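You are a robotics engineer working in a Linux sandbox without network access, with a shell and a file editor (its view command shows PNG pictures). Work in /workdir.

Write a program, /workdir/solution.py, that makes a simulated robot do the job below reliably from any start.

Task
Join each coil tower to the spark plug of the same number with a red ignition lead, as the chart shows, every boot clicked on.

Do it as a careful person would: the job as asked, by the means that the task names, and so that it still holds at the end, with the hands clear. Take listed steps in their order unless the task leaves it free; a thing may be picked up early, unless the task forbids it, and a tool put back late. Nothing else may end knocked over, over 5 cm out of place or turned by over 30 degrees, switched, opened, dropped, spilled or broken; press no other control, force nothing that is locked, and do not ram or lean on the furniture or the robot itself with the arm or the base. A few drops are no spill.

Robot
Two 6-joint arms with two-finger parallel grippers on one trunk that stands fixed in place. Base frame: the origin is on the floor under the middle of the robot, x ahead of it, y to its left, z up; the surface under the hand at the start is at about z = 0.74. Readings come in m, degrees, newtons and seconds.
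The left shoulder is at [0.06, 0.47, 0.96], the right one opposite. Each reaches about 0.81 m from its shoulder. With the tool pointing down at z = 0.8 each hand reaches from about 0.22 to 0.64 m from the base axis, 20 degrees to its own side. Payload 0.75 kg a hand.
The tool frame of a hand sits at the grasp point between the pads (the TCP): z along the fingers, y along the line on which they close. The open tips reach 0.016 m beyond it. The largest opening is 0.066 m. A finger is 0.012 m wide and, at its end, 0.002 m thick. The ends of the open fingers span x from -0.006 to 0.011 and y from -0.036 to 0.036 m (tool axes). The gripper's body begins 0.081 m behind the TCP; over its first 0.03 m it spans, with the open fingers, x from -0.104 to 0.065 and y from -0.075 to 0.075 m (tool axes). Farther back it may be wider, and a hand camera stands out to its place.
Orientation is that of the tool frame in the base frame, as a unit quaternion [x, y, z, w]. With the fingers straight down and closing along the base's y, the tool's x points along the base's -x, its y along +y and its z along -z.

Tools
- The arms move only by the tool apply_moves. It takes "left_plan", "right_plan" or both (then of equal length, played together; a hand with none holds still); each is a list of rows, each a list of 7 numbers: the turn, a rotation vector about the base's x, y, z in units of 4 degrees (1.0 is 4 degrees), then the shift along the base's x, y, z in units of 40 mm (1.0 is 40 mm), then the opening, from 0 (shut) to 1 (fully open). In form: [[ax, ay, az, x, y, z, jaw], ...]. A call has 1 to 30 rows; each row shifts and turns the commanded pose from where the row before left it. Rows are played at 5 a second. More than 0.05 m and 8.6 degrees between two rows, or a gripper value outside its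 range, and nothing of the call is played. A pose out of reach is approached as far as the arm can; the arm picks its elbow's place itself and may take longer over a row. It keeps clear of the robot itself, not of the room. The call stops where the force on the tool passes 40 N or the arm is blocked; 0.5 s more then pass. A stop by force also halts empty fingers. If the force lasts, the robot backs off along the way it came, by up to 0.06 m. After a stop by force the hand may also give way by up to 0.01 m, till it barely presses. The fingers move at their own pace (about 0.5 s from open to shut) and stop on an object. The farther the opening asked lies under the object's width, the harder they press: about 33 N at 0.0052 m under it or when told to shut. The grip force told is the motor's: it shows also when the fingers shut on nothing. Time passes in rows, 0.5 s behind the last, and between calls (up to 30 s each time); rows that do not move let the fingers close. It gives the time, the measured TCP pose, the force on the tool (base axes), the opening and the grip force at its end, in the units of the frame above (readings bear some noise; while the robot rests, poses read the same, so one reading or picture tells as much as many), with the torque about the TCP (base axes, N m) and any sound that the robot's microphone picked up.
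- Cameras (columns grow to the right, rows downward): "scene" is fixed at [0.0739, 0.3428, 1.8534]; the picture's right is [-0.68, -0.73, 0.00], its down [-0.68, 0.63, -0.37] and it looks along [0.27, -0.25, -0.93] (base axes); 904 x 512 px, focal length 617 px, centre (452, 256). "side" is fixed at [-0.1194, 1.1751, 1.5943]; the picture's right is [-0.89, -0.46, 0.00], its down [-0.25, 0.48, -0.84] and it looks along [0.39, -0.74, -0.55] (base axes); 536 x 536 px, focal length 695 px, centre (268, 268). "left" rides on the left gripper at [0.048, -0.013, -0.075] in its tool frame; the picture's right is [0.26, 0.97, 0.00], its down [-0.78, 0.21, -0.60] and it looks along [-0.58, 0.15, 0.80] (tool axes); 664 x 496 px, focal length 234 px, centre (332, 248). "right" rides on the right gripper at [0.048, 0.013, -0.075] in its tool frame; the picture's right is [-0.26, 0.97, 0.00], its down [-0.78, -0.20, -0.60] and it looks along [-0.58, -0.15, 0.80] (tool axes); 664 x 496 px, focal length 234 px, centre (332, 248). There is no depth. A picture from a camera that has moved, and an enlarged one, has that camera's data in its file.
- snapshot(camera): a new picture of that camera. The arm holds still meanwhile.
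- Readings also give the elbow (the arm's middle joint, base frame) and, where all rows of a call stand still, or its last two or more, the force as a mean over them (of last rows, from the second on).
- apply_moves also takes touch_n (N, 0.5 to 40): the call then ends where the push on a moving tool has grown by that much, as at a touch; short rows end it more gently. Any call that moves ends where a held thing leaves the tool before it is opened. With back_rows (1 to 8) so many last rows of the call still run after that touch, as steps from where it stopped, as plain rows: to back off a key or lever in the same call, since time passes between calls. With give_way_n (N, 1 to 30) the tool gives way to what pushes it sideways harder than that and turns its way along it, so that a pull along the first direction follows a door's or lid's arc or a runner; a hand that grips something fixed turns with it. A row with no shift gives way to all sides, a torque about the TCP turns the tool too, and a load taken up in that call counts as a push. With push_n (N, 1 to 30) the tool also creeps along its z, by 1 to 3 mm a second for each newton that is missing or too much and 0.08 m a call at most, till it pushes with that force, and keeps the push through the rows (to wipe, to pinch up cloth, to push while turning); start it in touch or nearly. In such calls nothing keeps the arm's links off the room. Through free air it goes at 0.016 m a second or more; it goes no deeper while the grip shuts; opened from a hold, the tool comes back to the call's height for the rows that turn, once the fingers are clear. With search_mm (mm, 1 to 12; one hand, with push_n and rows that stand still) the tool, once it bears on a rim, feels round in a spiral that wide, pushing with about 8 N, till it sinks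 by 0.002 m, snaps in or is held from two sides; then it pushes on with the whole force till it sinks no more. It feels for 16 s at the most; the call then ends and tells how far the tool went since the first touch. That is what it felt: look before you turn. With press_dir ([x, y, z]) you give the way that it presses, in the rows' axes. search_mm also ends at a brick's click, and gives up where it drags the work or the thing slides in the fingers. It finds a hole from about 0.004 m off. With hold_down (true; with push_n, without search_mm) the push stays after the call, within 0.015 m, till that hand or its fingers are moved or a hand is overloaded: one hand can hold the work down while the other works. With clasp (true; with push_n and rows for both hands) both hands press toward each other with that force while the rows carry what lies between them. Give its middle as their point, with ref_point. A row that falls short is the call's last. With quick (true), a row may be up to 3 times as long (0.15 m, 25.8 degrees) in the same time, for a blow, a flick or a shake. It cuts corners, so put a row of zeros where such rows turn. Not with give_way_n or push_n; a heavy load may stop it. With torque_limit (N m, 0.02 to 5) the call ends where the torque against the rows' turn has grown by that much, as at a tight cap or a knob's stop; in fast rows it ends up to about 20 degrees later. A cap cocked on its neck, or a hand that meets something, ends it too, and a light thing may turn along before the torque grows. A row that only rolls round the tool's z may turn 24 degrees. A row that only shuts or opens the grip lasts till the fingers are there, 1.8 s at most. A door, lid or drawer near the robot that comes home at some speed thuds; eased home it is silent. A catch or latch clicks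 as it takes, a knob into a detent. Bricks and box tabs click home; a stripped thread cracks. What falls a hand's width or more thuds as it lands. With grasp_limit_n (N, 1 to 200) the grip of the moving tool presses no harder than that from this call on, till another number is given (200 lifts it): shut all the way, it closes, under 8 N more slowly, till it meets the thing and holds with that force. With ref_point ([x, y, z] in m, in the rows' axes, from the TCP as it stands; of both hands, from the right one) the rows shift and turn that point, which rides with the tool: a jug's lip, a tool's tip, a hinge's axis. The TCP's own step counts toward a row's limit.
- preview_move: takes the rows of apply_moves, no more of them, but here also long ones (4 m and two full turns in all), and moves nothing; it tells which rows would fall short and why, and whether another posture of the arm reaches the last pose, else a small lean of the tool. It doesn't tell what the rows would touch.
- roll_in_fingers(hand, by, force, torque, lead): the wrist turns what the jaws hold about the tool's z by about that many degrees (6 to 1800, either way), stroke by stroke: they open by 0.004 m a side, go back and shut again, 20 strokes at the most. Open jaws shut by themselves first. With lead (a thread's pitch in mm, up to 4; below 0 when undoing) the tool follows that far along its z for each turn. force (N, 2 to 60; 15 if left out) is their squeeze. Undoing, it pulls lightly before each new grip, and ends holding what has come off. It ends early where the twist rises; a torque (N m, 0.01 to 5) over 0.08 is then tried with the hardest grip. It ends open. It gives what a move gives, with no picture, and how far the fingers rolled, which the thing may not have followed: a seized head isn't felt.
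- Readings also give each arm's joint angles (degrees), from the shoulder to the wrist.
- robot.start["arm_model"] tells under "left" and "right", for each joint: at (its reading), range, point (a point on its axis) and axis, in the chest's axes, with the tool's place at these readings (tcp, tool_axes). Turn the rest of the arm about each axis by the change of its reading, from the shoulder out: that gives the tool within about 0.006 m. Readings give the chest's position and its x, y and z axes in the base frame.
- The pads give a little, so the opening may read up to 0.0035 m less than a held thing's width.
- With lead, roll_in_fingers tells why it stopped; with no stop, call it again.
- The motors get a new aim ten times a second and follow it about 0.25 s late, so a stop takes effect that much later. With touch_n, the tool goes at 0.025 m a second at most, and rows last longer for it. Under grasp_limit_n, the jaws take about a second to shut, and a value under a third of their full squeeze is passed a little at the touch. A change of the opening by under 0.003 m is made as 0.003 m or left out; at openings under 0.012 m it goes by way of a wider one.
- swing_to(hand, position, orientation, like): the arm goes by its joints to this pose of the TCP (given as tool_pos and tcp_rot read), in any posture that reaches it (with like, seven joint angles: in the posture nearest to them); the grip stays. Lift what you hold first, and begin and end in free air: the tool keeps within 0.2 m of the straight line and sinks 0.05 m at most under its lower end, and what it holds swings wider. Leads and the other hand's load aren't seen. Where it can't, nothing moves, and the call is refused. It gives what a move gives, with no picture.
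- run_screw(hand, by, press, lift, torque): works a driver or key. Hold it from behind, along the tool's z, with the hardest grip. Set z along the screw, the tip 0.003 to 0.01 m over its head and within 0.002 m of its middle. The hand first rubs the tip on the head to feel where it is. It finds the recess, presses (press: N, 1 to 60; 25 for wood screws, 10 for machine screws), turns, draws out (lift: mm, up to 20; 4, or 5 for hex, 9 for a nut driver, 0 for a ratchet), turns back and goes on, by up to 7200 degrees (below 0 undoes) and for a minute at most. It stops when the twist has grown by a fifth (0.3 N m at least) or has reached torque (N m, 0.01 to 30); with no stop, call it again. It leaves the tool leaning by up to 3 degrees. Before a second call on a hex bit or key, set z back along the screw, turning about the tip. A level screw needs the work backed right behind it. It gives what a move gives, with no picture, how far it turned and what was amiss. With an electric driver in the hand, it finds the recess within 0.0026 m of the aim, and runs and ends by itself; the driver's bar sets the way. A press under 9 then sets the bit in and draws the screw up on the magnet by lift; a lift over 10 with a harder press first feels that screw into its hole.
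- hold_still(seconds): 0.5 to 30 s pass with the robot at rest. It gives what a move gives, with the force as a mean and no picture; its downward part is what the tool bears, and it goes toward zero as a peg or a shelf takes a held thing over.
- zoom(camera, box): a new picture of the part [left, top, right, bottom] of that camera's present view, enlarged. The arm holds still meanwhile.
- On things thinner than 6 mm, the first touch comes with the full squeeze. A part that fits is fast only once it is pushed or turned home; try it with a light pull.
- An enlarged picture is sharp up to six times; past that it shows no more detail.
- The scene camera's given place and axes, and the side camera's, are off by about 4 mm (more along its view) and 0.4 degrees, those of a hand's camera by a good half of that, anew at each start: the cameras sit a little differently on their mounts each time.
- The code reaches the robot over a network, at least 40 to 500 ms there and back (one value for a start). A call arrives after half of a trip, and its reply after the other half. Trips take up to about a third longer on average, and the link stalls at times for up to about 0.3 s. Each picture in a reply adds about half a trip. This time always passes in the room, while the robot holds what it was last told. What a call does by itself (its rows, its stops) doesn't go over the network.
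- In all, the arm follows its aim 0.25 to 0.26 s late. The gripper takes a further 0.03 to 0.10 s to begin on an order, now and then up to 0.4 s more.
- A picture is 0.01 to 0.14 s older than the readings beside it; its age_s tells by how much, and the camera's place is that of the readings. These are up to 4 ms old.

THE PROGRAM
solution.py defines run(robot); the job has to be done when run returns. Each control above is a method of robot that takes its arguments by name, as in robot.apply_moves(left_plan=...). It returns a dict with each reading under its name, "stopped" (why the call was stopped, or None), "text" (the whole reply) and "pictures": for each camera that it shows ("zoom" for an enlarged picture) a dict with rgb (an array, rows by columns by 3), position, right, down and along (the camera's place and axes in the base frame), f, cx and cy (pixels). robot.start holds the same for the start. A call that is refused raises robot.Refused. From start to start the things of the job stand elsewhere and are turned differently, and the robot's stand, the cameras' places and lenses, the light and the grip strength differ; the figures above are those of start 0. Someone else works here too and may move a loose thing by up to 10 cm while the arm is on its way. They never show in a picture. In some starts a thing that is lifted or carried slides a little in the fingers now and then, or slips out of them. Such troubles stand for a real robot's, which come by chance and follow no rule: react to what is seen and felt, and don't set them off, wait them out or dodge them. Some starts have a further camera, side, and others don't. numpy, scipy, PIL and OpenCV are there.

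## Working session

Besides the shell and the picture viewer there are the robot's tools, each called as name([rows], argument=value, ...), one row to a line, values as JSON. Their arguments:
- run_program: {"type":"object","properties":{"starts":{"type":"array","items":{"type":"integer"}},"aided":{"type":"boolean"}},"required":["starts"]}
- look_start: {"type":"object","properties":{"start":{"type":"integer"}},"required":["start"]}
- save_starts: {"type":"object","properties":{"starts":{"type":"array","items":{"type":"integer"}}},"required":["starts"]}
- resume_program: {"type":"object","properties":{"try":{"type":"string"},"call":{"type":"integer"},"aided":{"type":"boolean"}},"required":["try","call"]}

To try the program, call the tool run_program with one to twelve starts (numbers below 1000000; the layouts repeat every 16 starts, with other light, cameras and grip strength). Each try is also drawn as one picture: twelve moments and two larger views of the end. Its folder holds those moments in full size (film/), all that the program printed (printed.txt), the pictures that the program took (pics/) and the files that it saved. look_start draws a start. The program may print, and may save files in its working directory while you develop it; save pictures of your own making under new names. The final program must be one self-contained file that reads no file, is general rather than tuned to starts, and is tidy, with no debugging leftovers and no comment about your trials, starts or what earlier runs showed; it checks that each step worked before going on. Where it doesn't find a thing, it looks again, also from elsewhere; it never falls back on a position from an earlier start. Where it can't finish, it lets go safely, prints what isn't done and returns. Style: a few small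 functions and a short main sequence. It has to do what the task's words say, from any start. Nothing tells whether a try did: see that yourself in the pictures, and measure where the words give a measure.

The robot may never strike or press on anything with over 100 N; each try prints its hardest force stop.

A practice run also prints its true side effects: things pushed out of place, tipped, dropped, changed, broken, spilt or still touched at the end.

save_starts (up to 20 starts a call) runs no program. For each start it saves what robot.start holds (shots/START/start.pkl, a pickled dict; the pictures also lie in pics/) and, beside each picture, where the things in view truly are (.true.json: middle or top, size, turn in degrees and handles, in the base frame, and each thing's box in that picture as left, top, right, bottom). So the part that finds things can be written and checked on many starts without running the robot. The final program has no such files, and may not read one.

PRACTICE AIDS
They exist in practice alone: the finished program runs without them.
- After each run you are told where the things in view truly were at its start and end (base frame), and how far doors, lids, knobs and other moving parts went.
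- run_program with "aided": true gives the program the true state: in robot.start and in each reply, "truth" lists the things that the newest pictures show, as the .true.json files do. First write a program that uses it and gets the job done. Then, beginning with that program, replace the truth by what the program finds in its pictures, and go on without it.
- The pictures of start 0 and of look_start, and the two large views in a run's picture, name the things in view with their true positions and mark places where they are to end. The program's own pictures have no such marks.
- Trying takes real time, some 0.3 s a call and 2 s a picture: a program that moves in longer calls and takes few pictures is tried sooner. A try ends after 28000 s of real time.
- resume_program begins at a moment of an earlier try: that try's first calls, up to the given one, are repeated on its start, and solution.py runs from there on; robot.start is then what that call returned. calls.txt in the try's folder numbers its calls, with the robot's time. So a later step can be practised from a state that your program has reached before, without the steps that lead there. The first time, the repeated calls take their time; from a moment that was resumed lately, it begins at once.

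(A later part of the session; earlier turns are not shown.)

```bash
cd /workdir && cat src/0* src/1* src/2* src/30*
```

```text
"""Joins each coil tower to the spark plug of the same number with an ignition lead."""
from collections import namedtuple
from contextlib import suppress
from itertools import permutations, product

import cv2
import numpy as np
from numpy.linalg import inv, norm
from scipy.optimize import linear_sum_assignment
from scipy.spatial.transform import Rotation

MM = 0.001
EDGE_NOISE = 2.0


# ---------------------------------------------------------------- geometry

def turn(vector):
    """Rotation matrix of a rotation vector."""
    return cv2.Rodrigues(np.asarray(vector, float))[0]


def turn_of(matrix):
    """Rotation vector of a rotation matrix."""
    return Rotation.from_matrix(matrix).as_rotvec()


def frame(position=(0, 0, 0), axes=np.eye(3)):
    pose = np.eye(4)
    pose[:3, :3], pose[:3, 3] = axes, position
    return pose


def heading(yaw, pitch=0.0, roll=0.0):
    """Axes whose x points along yaw, raised by pitch, and rolled about itself (degrees)."""
    return Rotation.from_euler("ZXY", [yaw, roll, -pitch], degrees=True).as_matrix()


def yaw_of(vector):
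    return np.degrees(np.arctan2(vector[1], vector[0]))


def place(pose, points):
    return np.asarray(points, float) @ pose[:3, :3].T + pose[:3, 3]


def gap(pose, goal):
    """The shift and the turn, in base axes, that take a pose to a goal."""
    return np.r_[goal[:3, 3] - pose[:3, 3], turn_of(goal[:3, :3] @ pose[:3, :3].T)]


def moved(pose, way):
    return frame(pose[:3, 3] + way[:3], turn(way[3:]) @ pose[:3, :3])


def unit(vector):
    return vector / np.maximum(norm(vector, axis=-1, keepdims=True), 1e-12)


class Picture:
    """A picture with the pose and lens of its camera; pixel centres lie at whole numbers."""

    def __init__(self, data):
        self.rgb = data["rgb"].astype(np.float32)
        self.size = np.array(self.rgb.shape[1::-1])
        self.f, self.centre = data["f"], np.array([data["cx"], data["cy"]]) - 0.5
        axes = np.column_stack([data["right"], data["down"], data["along"]])
        self.pose = frame(data["position"], Rotation.from_matrix(axes).as_matrix())

    def local(self, points):
        return (np.asarray(points) - self.pose[:3, 3]) @ self.pose[:3, :3]

    def pixels(self, points):
        local = self.local(points)
        return self.centre + self.f * local[..., :2] / np.maximum(local[..., 2:], 1e-4)

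    def holds(self, pixels, margin=0):
        return ((pixels >= margin) & (pixels <= self.size - 1 - margin)).all(-1)

    def blurred(self, sigma):
        return cv2.GaussianBlur(self.rgb, (0, 0), sigma)


def sample(image, pixels):
    """The image's values at a two-dimensional array of pixel positions."""
    return cv2.remap(image, pixels.astype(np.float32), None, cv2.INTER_LINEAR, borderMode=cv2.BORDER_REPLICATE)


# ---------------------------------------------------------------- fitting outlines to pictures

# A part is a convex solid or a flat polygon. Its cue lists the changes of colour that may be
# met on leaving it; a part without a cue only hides others. Later parts hide earlier ones.
Part = namedtuple("Part", "points cue name flat", defaults=[False])
Edges = namedtuple("Edges", "points normals cues names")
Fit = namedtuple("Fit", "pose share spread")

LIGHTER, GREENER, YELLOWER = np.array([[1 / 3, 1 / 3, 1 / 3], [-1.5, 2, -0.5], [0.5, 0.5, -1]])
BRIGHT, DARK, RED, BRASS = ([cue] * 4 for cue in (-LIGHTER, LIGHTER, GREENER / 2, -YELLOWER))
NEUTRAL = [GREENER, -GREENER / 2, LIGHTER / 2, -LIGHTER / 2]
DULL = [GREENER, -GREENER / 2, LIGHTER / 2, LIGHTER / 2]


def outline(parts, pose, picture, hidden=None, spacing=4):
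    """The visible points of the parts' outlines, with their outward normals in the picture."""
    owner = np.full(picture.size[::-1], -1, np.int16)
    ranks, found = {}, []
    for part in parts:
        world = place(pose, part.points[:, :3])
        corners = picture.pixels(world)
        if picture.local(world)[:, 2].min() < 0.004 or (corners.max(0) < 0).any() or (corners.min(0) > picture.size).any():
            continue
        ring = np.arange(len(corners)) if part.flat else cv2.convexHull(corners.astype(np.float32), returnPoints=False)[:, 0]
        if cv2.contourArea(corners[ring].astype(np.float32), True) < 0:
            ring = ring[::-1]
        rank = ranks.setdefault(part.name, len(ranks))
        cv2.fillPoly(owner, [np.round(corners[ring] * 4).astype(np.int32)], rank, shift=2)
        if part.cue is not None:
            sides = corners[np.roll(ring, -1)] - corners[ring]
            ends = np.r_[0, np.cumsum(norm(sides, axis=1))]
            along = np.arange(spacing / 2, ends[-1], spacing)
            side = np.searchsorted(ends, along) - 1
            share = ((along - ends[side]) / np.diff(ends)[side])[:, None]
            points = part.points[ring[side]] * (1 - share) + part.points[np.roll(ring, -1)[side]] * share
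            found.append((points, unit(sides[side])[:, ::-1] * [1, -1], np.tile(part.cue, (len(side), 1, 1)), np.full(len(side), rank)))
    if not found:
        return Edges(np.zeros((0, 3)), np.zeros((0, 2)), np.zeros((0, 4, 3)), np.array([], str))
    if hidden is not None:
        owner[hidden] = len(ranks)
    points, normals, cues, rank = map(np.concatenate, zip(*found))
    pixels = picture.pixels(place(pose, points[:, :3]))
    inner, outer = (owner[tuple(np.clip(np.round(pixels + k * normals), 0, picture.size - 1).astype(int).T[::-1])] for k in (-1, 2))
    seen = picture.holds(pixels, 4) & (inner <= rank) & (outer < rank)
    return Edges(points[seen], normals[seen], cues[seen].astype(np.float32), np.array(list(ranks))[rank[seen]])


def cover(parts, pose, picture, margin=0):
    """The pixels that convex parts take up."""
    mask = np.zeros(picture.size[::-1], np.uint8)
    for part in parts:
        corners = np.clip(picture.pixels(place(pose, part.points[:, :3])), -3e4, 3e4)
        cv2.fillConvexPoly(mask, cv2.convexHull(np.round(corners).astype(np.int32)), 1)
    return cv2.dilate(mask, np.ones((2 * margin + 1,) * 2, np.uint8)) > 0


def contrast(inside, outside, cues):
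    """How strongly the colour changes from inside to outside in a way that the cues allow."""
    change = ((outside - inside) @ cues.transpose(0, 2, 1)).max(-1)
    return change / ((inside + outside).mean(-1, keepdims=True).mean(1) / 2 + 25)


def search(parts, poses, picture, hidden=None, blur=2.0, count=250):
    """Of poses that lie close together, the one whose outline suits the picture best, and its score."""
    edges = outline(parts, poses[len(poses) // 2], picture)
    if len(edges.points) < 10:
        return poses[len(poses) // 2], 0.0
    pick = slice(None, None, 1 + len(edges.points) // count)
    points, step, cues = edges.points[pick], edges.normals[pick, None] * blur, edges.cues[pick]
    image, scores = picture.blurred(blur / 2), []
    shown = np.ones(image.shape[:2], np.float32) if hidden is None else np.float32(~hidden)
    for batch in np.array_split(poses, 1 + len(poses) // 2000):
        pixels = picture.pixels((batch[:, :3, :3] @ points.T + batch[:, :3, 3:]).transpose(2, 0, 1))
        inside, outside = sample(image, pixels - step), sample(image, pixels + step)
        change = ((outside - inside) @ cues.transpose(0, 2, 1)).max(-1) / ((inside + outside).mean(-1) / 2 + 25)
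        seen = sample(shown, pixels) * picture.holds(pixels)
        scores.append((np.tanh(change / 0.3) * seen).mean(0) / np.maximum(seen.mean(0), 0.7))
    scores = np.concatenate(scores)
    return poses[scores.argmax()], scores.max()


def pose_grid(pose, shifts, step, turns=(0,), axis=(0, 0, 1)):
    """Poses round a given one: shifted along up to three base vectors and turned about its origin."""
    offsets = np.zeros((1, 3))
    for shift in np.asarray(shifts, float):
        count = int(round(norm(shift) / step))
        offsets = (offsets[:, None] + np.linspace(-1, 1, 2 * count + 1)[:, None] * shift).reshape(-1, 3)
    poses = np.array([frame(pose[:3, 3], turn(np.radians(angle) * np.asarray(axis)) @ pose[:3, :3]) for angle in turns])
    poses = np.repeat(poses, len(offsets), 0)
    poses[:, :3, 3] += np.tile(offsets, (len(turns), 1))
    return poses


def match(edges, pose, picture, image, reach):
    """For each outline point: the pixel of the picture's edge near it, and that edge's weight."""
    pixels = picture.pixels(place(pose, edges.points[:, :3]))
    offsets = np.arange(-reach - 2, reach + 2.1, 0.5)
    line = pixels[:, None] + offsets[:, None] * edges.normals[:, None]
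    across = edges.normals[:, None, ::-1] * [1, -1]
    colours = sum(sample(image, line + k * across) for k in (-1.5, 0, 1.5)) / 3
    strength = contrast(colours[:, :-6], colours[:, 6:], edges.cues)
    before, middle, after = strength[:, :-2], strength[:, 1:-1], strength[:, 2:]
    offsets = offsets[4:-4]
    merit = np.where((middle > before) & (middle >= after), middle, 0) * np.exp(-0.7 * (offsets / reach) ** 2)
    best = np.arange(len(pixels)), merit.argmax(1)
    bend = np.minimum(before[best] - 2 * middle[best] + after[best], -1e-6)
    offset = offsets[best[1]] + 0.25 * np.clip((before[best] - after[best]) / bend, -1, 1)
    return pixels + offset[:, None] * edges.normals, np.clip((merit[best] - 0.04) / 0.16, 0, 1)


def refine(parts, start, views, sigma, prior=None, reaches=(8, 5, 3, 3)):
    """Fits a pose to the edges in (picture, hidden) views. sigma: how far it may differ from the
    prior, as shifts (m) along and turns (degrees) about its own axes."""
    pose, prior = start, start if prior is None else prior
    firmness = np.diag(1 / np.r_[sigma[:3], np.radians(sigma[3:])] ** 2)
    images = [picture.blurred(0.8) for picture, _ in views]
    for reach in reaches:
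        sets = []
        for (picture, hidden), image in zip(views, images):
            edges = outline(parts, pose, picture, hidden)
            if len(edges.points):
                sets.append((picture, edges, *match(edges, pose, picture, image, reach)))
        if not sets:
            return Fit(start, 0.0, inv(firmness))
        for scale in reach * np.array([1, 0.6, 0.4, 0.3]):
            slope, miss, weight = map(np.concatenate, zip(*[(*misfit(pose, *s[:3]), s[3]) for s in sets]))
            weight = weight / (1 + (miss / scale) ** 2) ** 2
            certainty = slope.T * (weight / EDGE_NOISE ** 2)
            back = inv(pose) @ prior
            spread = inv(certainty @ slope + firmness)
            step = spread @ (certainty @ miss + firmness @ np.r_[back[:3, 3], turn_of(back[:3, :3])])
            pose = pose @ frame(step[:3], turn(step[3:]))
    return Fit(pose, weight.mean(), spread)


def misfit(pose, picture, edges, targets):
    """How the outline points move along their normals as the pose changes, and how far they have to."""
    points = edges.points[:, :3]
    world = place(pose, points)
    local = picture.local(world)
    slope = np.c_[edges.normals, -(edges.normals * local[:, :2]).sum(1) / local[:, 2]] * picture.f / local[:, 2:]
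    slope = slope @ picture.pose[:3, :3].T @ pose[:3, :3]
    return np.c_[slope, np.cross(points, slope)], ((targets - picture.pixels(world)) * edges.normals).sum(1)




# ---------------------------------------------------------------- shapes (mm)

# The rig's x is the way a boot is pushed, from the tips of the posts; its z is 0 at their axes.
TABLE, POST_HEIGHT = 0.74, 0.05
Kind = namedtuple("Kind", "name side posts face seat radius length hold profile")
GREY = Kind("tower", 1, (165, 125, 85, 45), 27.9, 0.0207, 0.0096, 0.044, 0.020,
            [(0, 10.1), (3.1, 10.2), (4.2, 9.6), (29.4, 9.6), (31.1, 10.2), (33, 10.2), (40, 5.2), (44, 4.8)])
BLACK = Kind("plug", -1, (-35, -80, -125, -170), 51.8, 0.030, 0.0086, 0.060, 0.034,
             [(0, 9.1), (3.2, 9.2), (4.2, 8.6), (45.2, 8.6), (46.7, 9.3), (48.7, 9.3), (56, 5.2), (60, 4.8)])
KINDS = GREY, BLACK
DIGITS = {
    1: [(-1.6, 9.8), (-6.3, 6.8), (-6.3, 3.6), (-1.6, 6.4), (-1.6, -6.7), (-6.4, -6.7), (-6.4, -9.7), (7, -9.7),
        (7, -6.7), (2.4, -6.7), (2.4, 9.8)],
    2: [(-3.9, 9), (-5.8, 7.2), (-6.8, 4.1), (-3.1, 3.9), (-2.3, 5.8), (-0.2, 6.7), (1.8, 5.9), (2.3, 4.2), (1.4, 2),
        (-4, -2.8), (-6, -5.3), (-7.1, -7.3), (-7.1, -9.8), (6.3, -9.8), (6.3, -6.7), (-2.5, -6.7), (-1.1, -4.8),
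        (4, -0.5), (5.6, 1.7), (6.2, 4.5), (5.4, 7.4), (3.7, 8.9), (-0.3, 9.9)],
    3: [(-0.3, 9.9), (-3.7, 9.2), (-6, 7.4), (-6.9, 4.5), (-3.2, 4.2), (-2.3, 6.2), (-0.3, 6.8), (1.6, 5.9), (2.2, 4.2),
        (1.3, 2.3), (-2.4, 1.8), (-2.4, -1.3), (0.4, -1.5), (2, -2.3), (2.6, -4), (1.6, -6), (-0.6, -6.6), (-2.6, -5.8),
        (-3.5, -3.7), (-7.4, -4.1), (-6.4, -7.1), (-4.3, -8.9), (-0.5, -9.8), (3.6, -9), (5.8, -6.9), (6.5, -3.9),
        (5.5, -1.3), (2.5, 0.2), (5.2, 2), (6.1, 4.7), (5.4, 7.4), (3.4, 9.2)],
    4: [(0.9, 9.9), (-7.6, -2.7), (-7.6, -5.7), (1.2, -5.7), (1.2, -9.8), (5, -9.8), (5, -5.7), (7.6, -5.7), (7.6, -2.7),
        (5, -2.7), (5, 9.9)]}


def block(x, y, z, rounding=0):
    corners = np.array(list(product(x, y, z)), float)
    inward = np.sign(corners.mean(0) - corners)[:, None]
    arc = unit(np.array(list(product(range(3), repeat=3))[1:], float)) if rounding else np.zeros((1, 3))
    return (corners[:, None] + rounding * inward * (1 - arc)).reshape(-1, 3) * MM


def turned(profile, y=0):
    """A solid of revolution about x, from (x, radius) pairs."""
    angles = np.arange(32) * np.pi / 16
    return np.concatenate([np.c_[np.full(32, x), y + r * np.cos(angles), r * np.sin(angles)] for x, r in profile]) * MM


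def digit_shape(kind, y, number):
    points = np.array(DIGITS[number])
    corners = np.c_[np.full(len(points), kind.face), y - 0.2 - points[:, 0], 29.8 + points[:, 1]] * MM
    return Part(corners, BRIGHT if kind is GREY else DARK, f"digit {y}", True)


def rig_shape(numbers):
    """The rig; numbers maps the y of a post to the digit over it, where that is known."""
    spans = [(y, y + 51.1) for y in np.arange(-4, 4) * 51.1]
    parts = [Part(block((24.5, 110), span, (-49.8, -41.4)), DULL, "base") for span in spans]
    parts += [Part(block((84, 90.2), span, (-41.4, 71.4)), RED, "back") for span in spans]
    parts += [Part(block((84, 84), (-85, 85), (53.2, 69.4)), BRIGHT, "label"),
              Part(block((51.8, 84), (-194.6, -9.9), (-41.4, 46), 3.2), NEUTRAL, "head"),
              Part(block((27.9, 84), (20.2, 189.6), (-41.4, 45.9), 6), DULL, "coil"),
              Part(block((39, 74), (50, 159), (45.9, 51)), None, "lid")]
    parts += [digit_shape(kind, y, numbers[y]) for kind in KINDS for y in kind.posts if y in numbers]
    for y in GREY.posts:
        parts += [Part(turned([(4.4, 4.7), (7.3, 6.2), (20.7, 6.2)], y), BRIGHT, f"post {y}"),
                  Part(turned([(0, 2.6), (0.5, 3), (4.4, 3)], y), BRASS, f"tip {y}")]
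    for y in BLACK.posts:
        parts += [Part(turned([(4.2, 3.3), (9.7, 5.2), (36.2, 5.2)], y), BRIGHT, f"post {y}"),
                  Part(turned([(-2, 3.2), (4.2, 3.2)], y), None, f"tip {y}")]
    return parts


def boot_shape(kind, opening=1.0):
    """A boot, squashed to the jaws' opening, and the start of its lead. x points out of its mouth."""
    rings, squash = [(-x, r) for x, r in kind.profile], min(1, (opening + 0.3 * MM) / (2 * kind.radius))
    parts = [Part(turned(rings[a:b]) * [1, squash, 1], NEUTRAL, "boot") for a, b in ((0, 3), (2, 4), (3, 7), (6, 8))]
    return parts + [Part(turned([(rings[-1][0], 3.8), (rings[-1][0] - 10, 4.5)]), None, "lead")]


def finger_shapes(opening):
    """Both fingers in the tool's frame."""
    blade = np.array([(-1.9, 0, 15.2), (7.9, 0, 15.2), (-1.9, 2.2, 15.2), (7.9, 2.2, 15.2), (18.9, 5.7, -38.5),
                      (18.9, 24.9, -38.5), (-25.2, 6.1, -53.3), (-25.2, 26.2, -53.3)]) * MM
    knuckle = turned([(7.1, 8.9), (26.2, 8.9)])[:, [1, 0, 2]] + np.array([18.1, 0, -50.6]) * MM
    pieces = (blade, DULL), (knuckle, DULL), (block((-22, 19.5), (6, 26.2), (-72, -55)), None)
    return [Part((points + [0, opening / 2, 0]) * [1, side, 1], cue, f"finger {side}")
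            for side in (-1, 1) for points, cue in pieces]


# ---------------------------------------------------------------- hands

DOWN = frame(axes=np.diag([-1.0, 1, -1]))
FULL_OPENING, WRIST, LINK, REACH = 0.066, 0.2, 0.303, 0.57
JOINT_STIFFNESS, MOST_BEND = np.array([78, 210, 1, 235, 60, 100, 10]), np.radians(6.7)  # N m a radian
OFFSET_DOUBT = np.diag(np.r_[np.radians([2] * 7), [3 * MM] * 3] ** 2)
SIGHT_DOUBT = np.diag(np.r_[[1.5 * MM] * 3, np.radians([0.4] * 3)] ** 2)


class Trouble(Exception):
    """A step did not work."""


def tool_pose(position, yaw=0.0, pitch=0.0, roll=0.0):
    """The fingers point down, then forward by pitch, then to the left by roll."""
    return frame(position, heading(yaw, pitch, roll)) @ DOWN


def raised(pose, height):
    return frame([0, 0, height]) @ pose


def ahead(pose, distance):
    return pose @ frame([distance, 0, 0])


def fixed_cameras(robot):
    return [camera for camera in ("scene", "side") if camera in robot.start["pictures"]]


def snapshot(robot, camera):
    return Picture(robot.snapshot(camera=camera)["pictures"][camera])


def enlarged(robot, camera, lens, pixel, zoom):
    half = lens.size / zoom / 2
    centre = np.clip(pixel, half, lens.size - half)
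    box = [int(value) for value in np.r_[centre - half, centre + half]]
    return Picture(robot.zoom(camera=camera, box=box)["pictures"]["zoom"])


class Hand:
    """One hand. Its readings lie off the truth by offsets of the joints, which are learnt from views of the rig."""

    def __init__(self, robot, name):
        self.robot, self.name, self.reply, self.snapped = robot, name, robot.start, False
        self.side = 1 if name == "left" else -1
        self.shoulder = np.array([0.06, 0.47 * self.side, 0.96])
        self.jaw, self.lead, self.trim = min(1.0, self.opening / FULL_OPENING), np.zeros(6), np.zeros(6)
        self.offsets, self.doubt = np.zeros(10), OFFSET_DOUBT
        self.model = robot.start["arm_model"][name]
        self.lens = Picture(robot.start["pictures"][name])
        self.mount = self.find_mount()

    def reading(self, key):
        return np.array(self.reply[f"{self.name}_{key}"])

    @property
    def read_pose(self):
        return frame(self.reading("tool_pos"), Rotation.from_quat(self.reading("tcp_rot")).as_matrix())

    @property
    def slopes(self):
        """How the tool shifts and turns with each joint's offset, and with a shift of the whole arm."""
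        return np.c_[self.links()[1].T, np.eye(6, 3)]

    @property
    def bias(self):
        return self.slopes @ self.offsets + self.trim

    @property
    def pose(self):
        return moved(self.read_pose, self.bias)

    @property
    def opening(self):
        return float(self.reading("gripper_width"))

    def stretch(self, pose):
        """The distance from the shoulder to the wrist with the tool at a pose."""
        return norm(place(pose, [0, 0, -WRIST]) - self.shoulder)

    def wrist_bend(self, pose):
        """How far the tool points down from the line of the forearm. Near 0 the wrist spins round."""
        way = place(pose, [0, 0, -WRIST]) - self.shoulder
        out = unit(way * [1, 1, 0])
        forearm = np.arctan2(-way[2], way @ out) + np.arccos(min(1, norm(way) / (2 * LINK)))
        return np.degrees(np.arctan2(-pose[2, 2], pose[:3, 2] @ out) - forearm)

    def twist(self, pose):
        """The tool's yaw from the arm's own bearing: about what the last joint has to turn."""
        return (yaw_of(pose[:3, 1]) - yaw_of(pose[:3, 3] - self.shoulder) + 90) % 360 - 180

    def unwound_yaw(self, pose):
        return yaw_of(pose[:3, 3] - self.shoulder) + self.twist(pose)

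    def links(self, bend=0):
        """The tool's pose with the joints bent from their readings, and how it moves for a turn of each."""
        pose, axes, points = np.eye(4), [], []
        angles = np.radians(self.reading("joint angles") - self.model["at"]) + bend
        for axis, point, angle in zip(np.array(self.model["axis"]), np.array(self.model["point"]), angles):
            axes.append(pose[:3, :3] @ axis)
            points.append(place(pose, point))
            pose = pose @ frame(point, turn(axis * angle)) @ frame(-point)
        pose = pose @ frame(self.model["tcp"])
        return pose, np.c_[np.cross(axes, pose[:3, 3] - points), axes]

    def find_mount(self):
        """The camera's true pose in the tool's frame, from where it sees the fingers."""
        fingers = finger_shapes(self.opening)
        tool, _ = search(fingers, pose_grid(self.pose, 6 * MM * np.eye(3), MM), self.lens, blur=3)
        fit = refine(fingers, tool, [(self.lens, None)], [3 * MM] * 3 + [0.4] * 3, self.pose, (5, 4, 3, 3))
        return inv(fit.pose) @ self.lens.pose

    def look(self, point, zoom):
        """An enlarged picture round a point, and the pixels in it that the fingers hide."""
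        self.lens.pose = self.pose @ self.mount
        picture = enlarged(self.robot, self.name, self.lens, self.lens.pixels(point), zoom)
        picture.pose = self.lens.pose
        return picture, cover(finger_shapes(self.opening), self.pose, picture, int(picture.f / 90))

    def error(self, seen, true):
        """How far the hand is from where it is thought to be, if a thing is seen off its true pose."""
        return gap(self.pose, true @ inv(seen) @ self.pose)

    def learn(self, error):
        gain = self.doubt @ self.slopes.T @ inv(self.slopes @ self.doubt @ self.slopes.T + SIGHT_DOUBT)
        self.offsets, self.doubt = self.offsets + gain @ error, self.doubt - gain @ self.slopes @ self.doubt

    def order(self, control, **arguments):
        try:
            self.reply = control(**arguments)
        except self.robot.Refused as refusal:
            raise Trouble(refusal) from refusal
        self.snapped |= "snap" in str(self.reply.get("heard"))
        if self.reply["stopped"]:
            self.lead = np.zeros(6)
            raise Trouble(self.reply["stopped"])

    def play(self, steps, **options):
        """Plays steps of shift (m) and turn (radians)."""
        rows = [[*np.degrees(step[3:]) / 4, *step[:3] / 0.04, self.jaw] for step in steps]
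        self.order(self.robot.apply_moves, **{f"{self.name}_plan": np.array(rows).tolist()}, **options)

    def move(self, goal, pace=0.03):
        """Goes straight to a pose, by no more than pace metres a row."""
        target = moved(goal, -self.bias)
        way = gap(self.read_pose, target)
        spin = np.radians(self.unwound_yaw(goal) - self.unwound_yaw(self.pose))
        count = int(np.ceil(max(norm(way[:3]) / pace, norm(way[3:]) / min(4 * pace, 0.14), 0.5)))
        if abs(spin) > 2 or count > 30:
            self.move(moved(self.pose, np.r_[way[:3], [0, 0, spin] if abs(spin) > 2 else way[3:]] / 2), pace)
            return self.move(goal, pace)
        self.play([way / count] * count)
        if norm(gap(self.read_pose, target) * np.repeat([1, WRIST], 3)) > 0.05:
            raise Trouble(f"the {self.name} hand falls short")

    def grip(self, opening):
        self.jaw = min(1.0, opening / FULL_OPENING)
        self.play([np.zeros(6)])

    def exert(self, force, shift=(0, 0, 0)):
        """Sets the command as far ahead of a tool that is held up as the soft joints need for a force."""
        pose, levers = self.links()
        lead = gap(pose, self.links(np.clip(levers[:, :3] @ force / JOINT_STIFFNESS, -MOST_BEND, MOST_BEND))[0])
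        way, self.lead = lead - self.lead + np.r_[shift, 0, 0, 0], lead
        count = 2 + int(norm(way[:3]) / 0.015)
        self.play([way / count] * count)

    def touch_down(self, pose):
        """Sinks to a pose; where that is on the table, it feels its way over the last stretch."""
        self.move(raised(pose, 0.022), 0.01)
        self.move(raised(pose, 0.008), 0.005)
        if pose[2, 3] > TABLE + 0.03:
            return self.move(raised(pose, -0.003), 0.004)
        with suppress(Trouble):
            self.play([np.zeros(6)] * 8, push_n=2, press_dir=[0, 0, -1])

    def rise(self, height):
        if self.pose[2, 3] < height - 0.01:
            self.move(raised(self.pose, height - self.pose[2, 3]), 0.02)

    def come_over(self, pose):
        """Goes to a place over a pose, by a way that keeps clear of the rig and the shoulder."""
        self.rise(0.92)
        if (self.pose[0, 3] < 0.2) != (pose[0, 3] < 0.2) and max(abs(self.pose[1, 3]), abs(pose[1, 3])) > 0.3:
            self.move(tool_pose([0.3, 0.25 * self.side, 0.97], 0, 15), 0.04)
        self.move(raised(pose, max(0, 0.92 - pose[2, 3])), 0.04)

    def park(self):
        """Goes out of the way of the other hand and of the scene camera, and turns a flipped forearm back."""
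        rest = tool_pose([0.06, 0.2 * self.side, 1.0], 0, 10)
        if abs(self.reading("joint angles")[4]) > 100:
            with suppress(Trouble):
                self.rise(0.98)
            self.order(self.robot.swing_to, hand=self.name, position=rest[:3, 3].tolist(), like=self.model["at"],
                       orientation=Rotation.from_matrix(rest[:3, :3]).as_quat().tolist())
        if norm(gap(self.pose, rest)[:3]) > 0.04:
            self.come_over(rest)
```

```bash
cd /workdir && cat src/40* src/50*
```

```text
# ---------------------------------------------------------------- the rig

PAD = np.array([3, 0, 8]) * MM
PITCH, FAR_PITCH, MOST_LEAN = 22, 30, 28


def grasp_pose(spot, pitch=PITCH, roll=0):
    """The tool's pose that has a spot on a boot or lead between the finger tips."""
    return spot @ tool_pose((0, 0, 0), 0, pitch, roll) @ frame(-PAD)


def usual_hold(kind, pitch=PITCH):
    """A boot's pose in the tool's frame."""
    return inv(grasp_pose(frame([-kind.hold, 0, 0]), pitch))


def leaning(boot, lean, held):
    """The tool's pose that has a held boot at a pose, rolled about the boot's axis."""
    return boot @ frame(axes=heading(0, 0, lean)) @ inv(held)


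class Post:
    """A tower or plug: its pose at the tip, the hands that reach it, and how much its number looks like each digit."""

    def __init__(self, kind, y, rig, hands):
        self.kind, self.y, self.pose = kind, y, rig @ frame([0, y * MM, 0])
        near, far = sorted(hands, key=self.distance)
        self.hands = [near, far] if self.lean(far, usual_hold(kind, FAR_PITCH)) <= MOST_LEAN else [near]
        self.ratings = self.number = None
        self.booted = self.clicked = False

    def __str__(self):
        return f"{self.kind.name} {self.number or '?'}"

    def distance(self, hand):
        return norm(hand.shoulder - self.pose[:3, 3])

    def depth(self, boot):
        return place(inv(self.pose), boot[:3, 3])[0]

    def lean(self, hand, held):
        """How far a hand has to lean to press a held boot home."""
        home = ahead(self.pose, self.kind.seat + 0.005)
        return next((lean for lean in range(0, 40, 2)
                     if hand.stretch(leaning(home, -hand.side * lean, held)) < REACH + lean * 0.4 * MM), 40)

    def tool_for(self, hand, held, depth):
        """The tool's pose that has a held boot so deep on the post."""
        return leaning(ahead(self.pose, depth), -hand.side * self.lean(hand, held), held)


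class Rig:
    """The coil and the plugs on their stand."""

    def __init__(self):
        self.pose, self.posts, self.resting = None, [], {}

    def find(self, robot, hands):
        shape, middle = rig_shape({}), frame([0.5, 0, TABLE + POST_HEIGHT])
        poses = pose_grid(middle, [[0.14, 0, 0], [0, 0.2, 0]], 5 * MM, range(-16, 17, 2))
        for camera in fixed_cameras(robot):
            picture = snapshot(robot, camera)
            pose, score = search(shape, poses, picture, blur=2.5, count=150)
            if score > 0.5:
                self.pose = refine(shape, pose, [(picture, None)], [0.02, 0.02, MM, 0.2, 0.2, 5], None, (4, 3, 2, 2)).pose
                self.posts = [Post(kind, y, self.pose, hands) for kind in KINDS for y in kind.posts]
                return
        raise Trouble("the rig is not to be seen")

    def local(self, pose):
        return place(inv(self.pose), pose[:3, 3])

    def shape(self):
        """The rig with the digits that have been read and the boots that are on."""
        boots = [Part(turned([(-50, 14), (post.kind.seat / MM, 11)], post.y), None, "boots") for post in self.posts if post.booted]
        return rig_shape({post.y: post.number for post in self.posts if post.number}) + boots

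    def sight(self, hand, spot, view, span):
        """Learns a hand's offsets from a look at a spot of the rig, which may show up to span off its place."""
        for shift in ((0, 0, 0), (-0.015, 0.01, 0.01), (-0.01, -0.01, 0.02)):
            hand.move(frame(shift) @ view, 0.02)
            picture, hidden = hand.look(spot[:3, 3], 1.2 if span > 0.02 else 2)
            poses = pose_grid(spot, span * picture.pose[:3, :2].T, 1.2 * MM + span / 40, span * np.arange(-150, 151, 50), picture.pose[:3, 2])
            pose, _ = search(self.shape(), poses @ inv(spot) @ self.pose, picture, hidden, picture.f / 150)
            fit = refine(self.shape(), pose, [(picture, hidden)], [0.02] * 3 + [5] * 3, None, (16, 12, 8, 5, 3, 3))
            note("sight", spot, fit, picture, hidden, self, hand)  # DEV
            if fit.share > 0.45:
                hand.learn(hand.error(fit.pose, self.pose))
                return pose_grid(fit.pose, 1.5 * MM * fit.pose[:3, 1:3].T, 0.5 * MM), picture, hidden
        raise Trouble(f"the {hand.name} hand does not make out the rig")

    def tour(self, hand):
        """Has a hand look at the whole rig, then at each post that it can reach as its boot will."""
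        hand.jaw, hand.offsets, hand.doubt = 1.0, np.zeros(10), OFFSET_DOUBT
        middle = self.pose @ frame([0.03, 0.1 * hand.side, 0])
        view = tool_pose(middle[:3, 3] + [-0.13, 0, 0.14], 0, 15)
        hand.come_over(view)
        self.sight(hand, middle, view, 0.06)
        for post in sorted((post for post in self.posts if hand in post.hands), key=lambda post: post.distance(hand)):
            held = usual_hold(post.kind, PITCH if hand is post.hands[0] else FAR_PITCH)
            with suppress(Trouble):
                seen = self.sight(hand, post.pose @ frame([0.02, 0, 0.01]), raised(post.tool_for(hand, held, -0.04), 0.012), 0.015)
                post.ratings = post.ratings + [search([digit_shape(post.kind, post.y, number)], *seen)[1] for number in DIGITS]
                note("digits", post)  # DEV
        hand.park()

    def read(self, hands):
        """Reads the numbers of all posts."""
        for post in self.posts:
            post.ratings = np.zeros(len(DIGITS))
        for hand in hands:
            self.tour(hand)
        if any(post.ratings.max() < 0.5 for post in self.posts):
            raise Trouble("a number is not to be made out")
        for kind in KINDS:
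            posts = [post for post in self.posts if post.kind is kind]
            numbers = max(permutations(DIGITS), key=lambda order: sum(post.ratings[n - 1] for post, n in zip(posts, order)))
            for post, number in zip(posts, numbers):
                post.number = number

    def check(self, robot):
        """Strikes off the boots in whose place the scene camera sees the table."""
        picture = snapshot(robot, "scene")
        neutral = colour_layers(picture)[..., NEUTRAL_SHARE].copy()
        for post in self.posts:
            points = place(post.pose, np.array([[(x, 0, 0) for x in (-14, -11, -8)]]) * MM)
            note("check", post, sample(neutral, picture.pixels(points)).mean())  # DEV
            if sample(neutral, picture.pixels(points)).mean() < 0.3:
                post.booted = post.clicked = False

    def open_pairs(self):
        """The towers and plugs of like number that are not yet joined."""
        pairs = [{post.kind.name: post for post in self.posts if post.number == number} for number in DIGITS]
        return [pair for pair in pairs if not all(post.booted for post in pair.values())]


# ---------------------------------------------------------------- the table from above

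CELL, CORNER, LEAD_LEVEL = 1.5 * MM, np.array([0.1, -0.78]), TABLE + 0.007
LEAD_LENGTH, STEP = 0.495, 6 * MM
GREEN_SHARE, RED_SHARE, NEUTRAL_SHARE, LIGHT = range(4)
Boot = namedtuple("Boot", "kind pose seen", defaults=[True])


def colour_layers(picture):
    """Per pixel: its shares of the table's green, of red and of neutral, and its relative brightness."""
    rgb = picture.blurred(0.8)
    hue, light = (rgb[..., 1] - rgb[..., 0]) / (rgb[..., 1] + rgb[..., 0] + 6), rgb.mean(-1)
    table = hue >= min(0.08, hue.max())
    hue = hue / max(0.1, np.median(hue[table]))
    green, red = np.clip((hue - 0.2) / 0.45, 0, 1), np.clip((-hue - 0.7) / 1.3, 0, 1)
    return np.dstack([green, red, 1 - green - red, light / (np.median(light[table]) + 1)])


def lattice(xs, ys):
    return np.array(list(product(xs, ys)), float) * MM


def laid(points, spots):
    """Points of the plane, laid at each of many spots (x, y, yaw in radians)."""
    turned_points = (points[:, 0] + 1j * points[:, 1]) * np.exp(1j * spots[:, 2:])
    return np.dstack([turned_points.real, turned_points.imag]) + spots[:, None, :2]


class Overview:
    """A map of the table from (picture, hidden) views. What they do not show has no share of any colour."""

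    def __init__(self, views, rig):
        grid = np.mgrid[:520, :1040].transpose(1, 2, 0) * CELL + CORNER
        self.layers, self.eye = np.zeros((520, 1040, 4), np.float32), views[0][0].pose[:3, 3]
        self.views = views  # DEV
        for picture, hidden in views:
            shown = ~(hidden | cover(rig.shape(), rig.pose, picture, 2))
            pixels = picture.pixels(np.dstack([grid, np.full(grid.shape[:2], LEAD_LEVEL)]))
            fresh = picture.holds(pixels, -1) & (self.layers[..., :3].sum(-1) < 0.99)
            self.layers[fresh] = sample(colour_layers(picture) * shown[..., None], pixels)[fresh]
        red = self.layers[..., RED_SHARE]
        self.toll = (1 - 0.6 * np.clip(1 - self.layers[..., GREEN_SHARE] - red, 0, 1)
                     - np.clip(1.15 * cv2.GaussianBlur(red, (0, 0), 1), 0, 1)).clip(0).astype(np.float32)
        self.table = self.find_table()
        self.boots = self.find_boots()

    @staticmethod
    def at(image, points):
        batches = np.array_split((points[..., ::-1] - CORNER[::-1]) / CELL, 1 + len(points) // 30000)
        return np.concatenate([sample(image, batch) for batch in batches])

    def find_table(self):
        """Per cell: how far it lies within the table's edge."""
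        green = cv2.erode((self.layers[..., GREEN_SHARE] > 0.8).astype(np.uint8), np.ones((9, 9), np.uint8))
        inside = np.zeros_like(green)
        if green.any():
            cv2.fillConvexPoly(inside, cv2.convexHull(cv2.findNonZero(green)), 1)
        return cv2.distanceTransform(inside, cv2.DIST_L2, 3) * np.float32(CELL)

    def likeness(self, kind, spots):
        """How much each spot (x, y, yaw) looks like the middle of a boot with its lead."""
        half = kind.length / 2 / MM
        length = np.linspace(11 - half, half - 3, 6)
        body, flank, stub = (self.at(self.layers, laid(points, spots)).mean(1) for points in (
            lattice(length, (-5, 0, 5)), np.r_[lattice(length, (-14, 14)), lattice([half + 5] * 2, (-4, 4))],
            lattice(-half - np.array([3, 6, 9, 12]), [0])))
        light = body[:, LIGHT] / (flank[:, LIGHT] + 0.05)
        shade = np.clip((light - 0.72) / 0.3 if kind is GREY else (0.72 - light) / 0.15, -1, 1)
        unseen = 1 - stub[:, :3].sum(1)
        return ((body[:, NEUTRAL_SHARE] + 0.3 * body[:, RED_SHARE] - body[:, GREEN_SHARE]).clip(0)
                * (flank[:, GREEN_SHARE] + 0.7 * flank[:, RED_SHARE] + 0.5 * (1 - flank[:, :3].sum(1)))
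                * (0.1 + 0.9 * stub[:, RED_SHARE] + 0.5 * unseen) * (0.75 + 0.25 * shade))

    def find_boots(self):
        """The loose boots, the clearest first."""
        neutral, green, red = (cv2.blur(self.layers[..., layer], (size, size)) for layer, size in (
            (NEUTRAL_SHARE, 7), (GREEN_SHARE, 25), (RED_SHARE, 81)))
        middles = np.argwhere((neutral > 0.55) & (green > 0.1) & (red > 0.001) & (self.table > 0)) * CELL + CORNER
        if not len(middles):
            return []
        spots = np.c_[np.repeat(middles, 48, 0), np.tile(np.radians(np.arange(48) * 7.5), len(middles))]
        scores, boots = np.array([self.likeness(kind, spots) for kind in KINDS]), []
        while scores.max() > 0.35:
            row, best = np.unravel_index(scores.argmax(), scores.shape)
            kind, (x, y, yaw) = KINDS[row], spots[best]
            note("boot", kind, spots[best], scores[:, best])  # DEV
            boots.append(Boot(kind, ahead(frame([x, y, TABLE + kind.radius], heading(np.degrees(yaw))), kind.length / 2)))
            along, across = np.abs((spots[:, :2] - [x, y]) @ heading(np.degrees(yaw))[:2, :2]).T
            scores[:, (along < kind.length / 2 + 0.008) & (across < 0.012)] = 0
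        return boots

    def at_level(self, point, level):
        """The point at another height that the camera would see in the same place."""
        return self.eye + (point - self.eye) * (level - self.eye[2]) / (point[2] - self.eye[2])

    def tail(self, boot):
        """Where on the map a boot's lead begins, and its direction (radians)."""
        seen = self.at_level(place(boot.pose, [-boot.kind.length, 0, 0]), LEAD_LEVEL)
        return np.r_[seen[:2], np.radians(yaw_of(-boot.pose[:3, 0]))]

    def follow(self, boot, length):
        """Follows a lead from its boot. Yields, step by step, the likeliest paths and their costs."""
        bends = np.radians([-28, -18, -10, -4, 0, 4, 10, 18, 28])
        start = self.tail(boot)
        paths = np.c_[laid(lattice([0], range(-4, 5, 2)), start[None])[0], np.full(5, start[2])][:, None]
        costs = np.zeros(5)
        for _ in range(int(length / STEP)):
            angles = (paths[:, -1, 2:] + bends).ravel()
            way = STEP * np.c_[np.cos(angles), np.sin(angles)]
            points = np.repeat(paths[:, -1, :2], len(bends), 0) + way
            costs = (costs[:, None] + 2.0 * bends ** 2).ravel() + self.at(self.toll, np.stack([points, points - way / 2], 1)).mean(1)
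            order = costs.argsort()
            cells = np.round(np.c_[points / (2.5 * MM), angles % (2 * np.pi) / 0.12][order]) @ [1e6, 1e3, 1]
            keep = order[np.sort(np.unique(cells, return_index=True)[1])[:1500]]
            paths = np.concatenate([paths[keep // len(bends)], np.c_[points, angles][keep, None]], 1)
            costs = costs[keep]
            yield paths, costs

    def links(self, boot, others):
        """The cost of the best path of a lead's length from a boot to each of some others."""
        best = np.full(len(others), np.inf)
        for paths, costs in self.follow(boot, 1.15 * LEAD_LENGTH):
            excess = (paths.shape[1] - 1) * STEP / LEAD_LENGTH - 1
            for index, end in enumerate(map(self.tail, others) if excess > -0.2 else ()):
                miss = norm(paths[:, -1, :2] - end[:2], axis=1) / STEP + 2 * (1 + np.cos(paths[:, -1, 2] - end[2]))
                total = costs + miss + (excess / 0.06) ** 2
                if total.min() < best[index]: self.dev[id(boot), index] = paths[total.argmin()]  # DEV
                best[index] = min(best[index], total.min())
        return best

    def last_seen(self, boot, kind):
        """Stands for the boot of some kind that is hidden at the other end of a boot's lead."""
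        *_, (paths, _) = self.follow(boot, LEAD_LENGTH)
        x, y, yaw = paths[0, np.argmin(np.cumsum(self.at(self.toll, paths[:1, :, :2])[0] - 0.3))]
        return Boot(kind, ahead(frame([x, y, LEAD_LEVEL], heading(np.degrees(yaw))), kind.length), False)

    def leads(self, count):
        """The boots of up to count loose leads: two each, or one where the other is hidden."""
        greys, blacks = ([boot for boot in self.boots if boot.kind is kind] for kind in KINDS)
        costs = np.array([self.links(boot, blacks) for boot in greys]).reshape(len(greys), len(blacks))
        matches = sorted(zip(*linear_sum_assignment(costs)), key=lambda match: costs[match])
        leads = [[greys[row], blacks[column]] for row, column in matches]
        return (leads + [[boot] for boot in self.boots if not any(boot is end for lead in leads for end in lead)])[:count]
    dev = {}  # DEV
```

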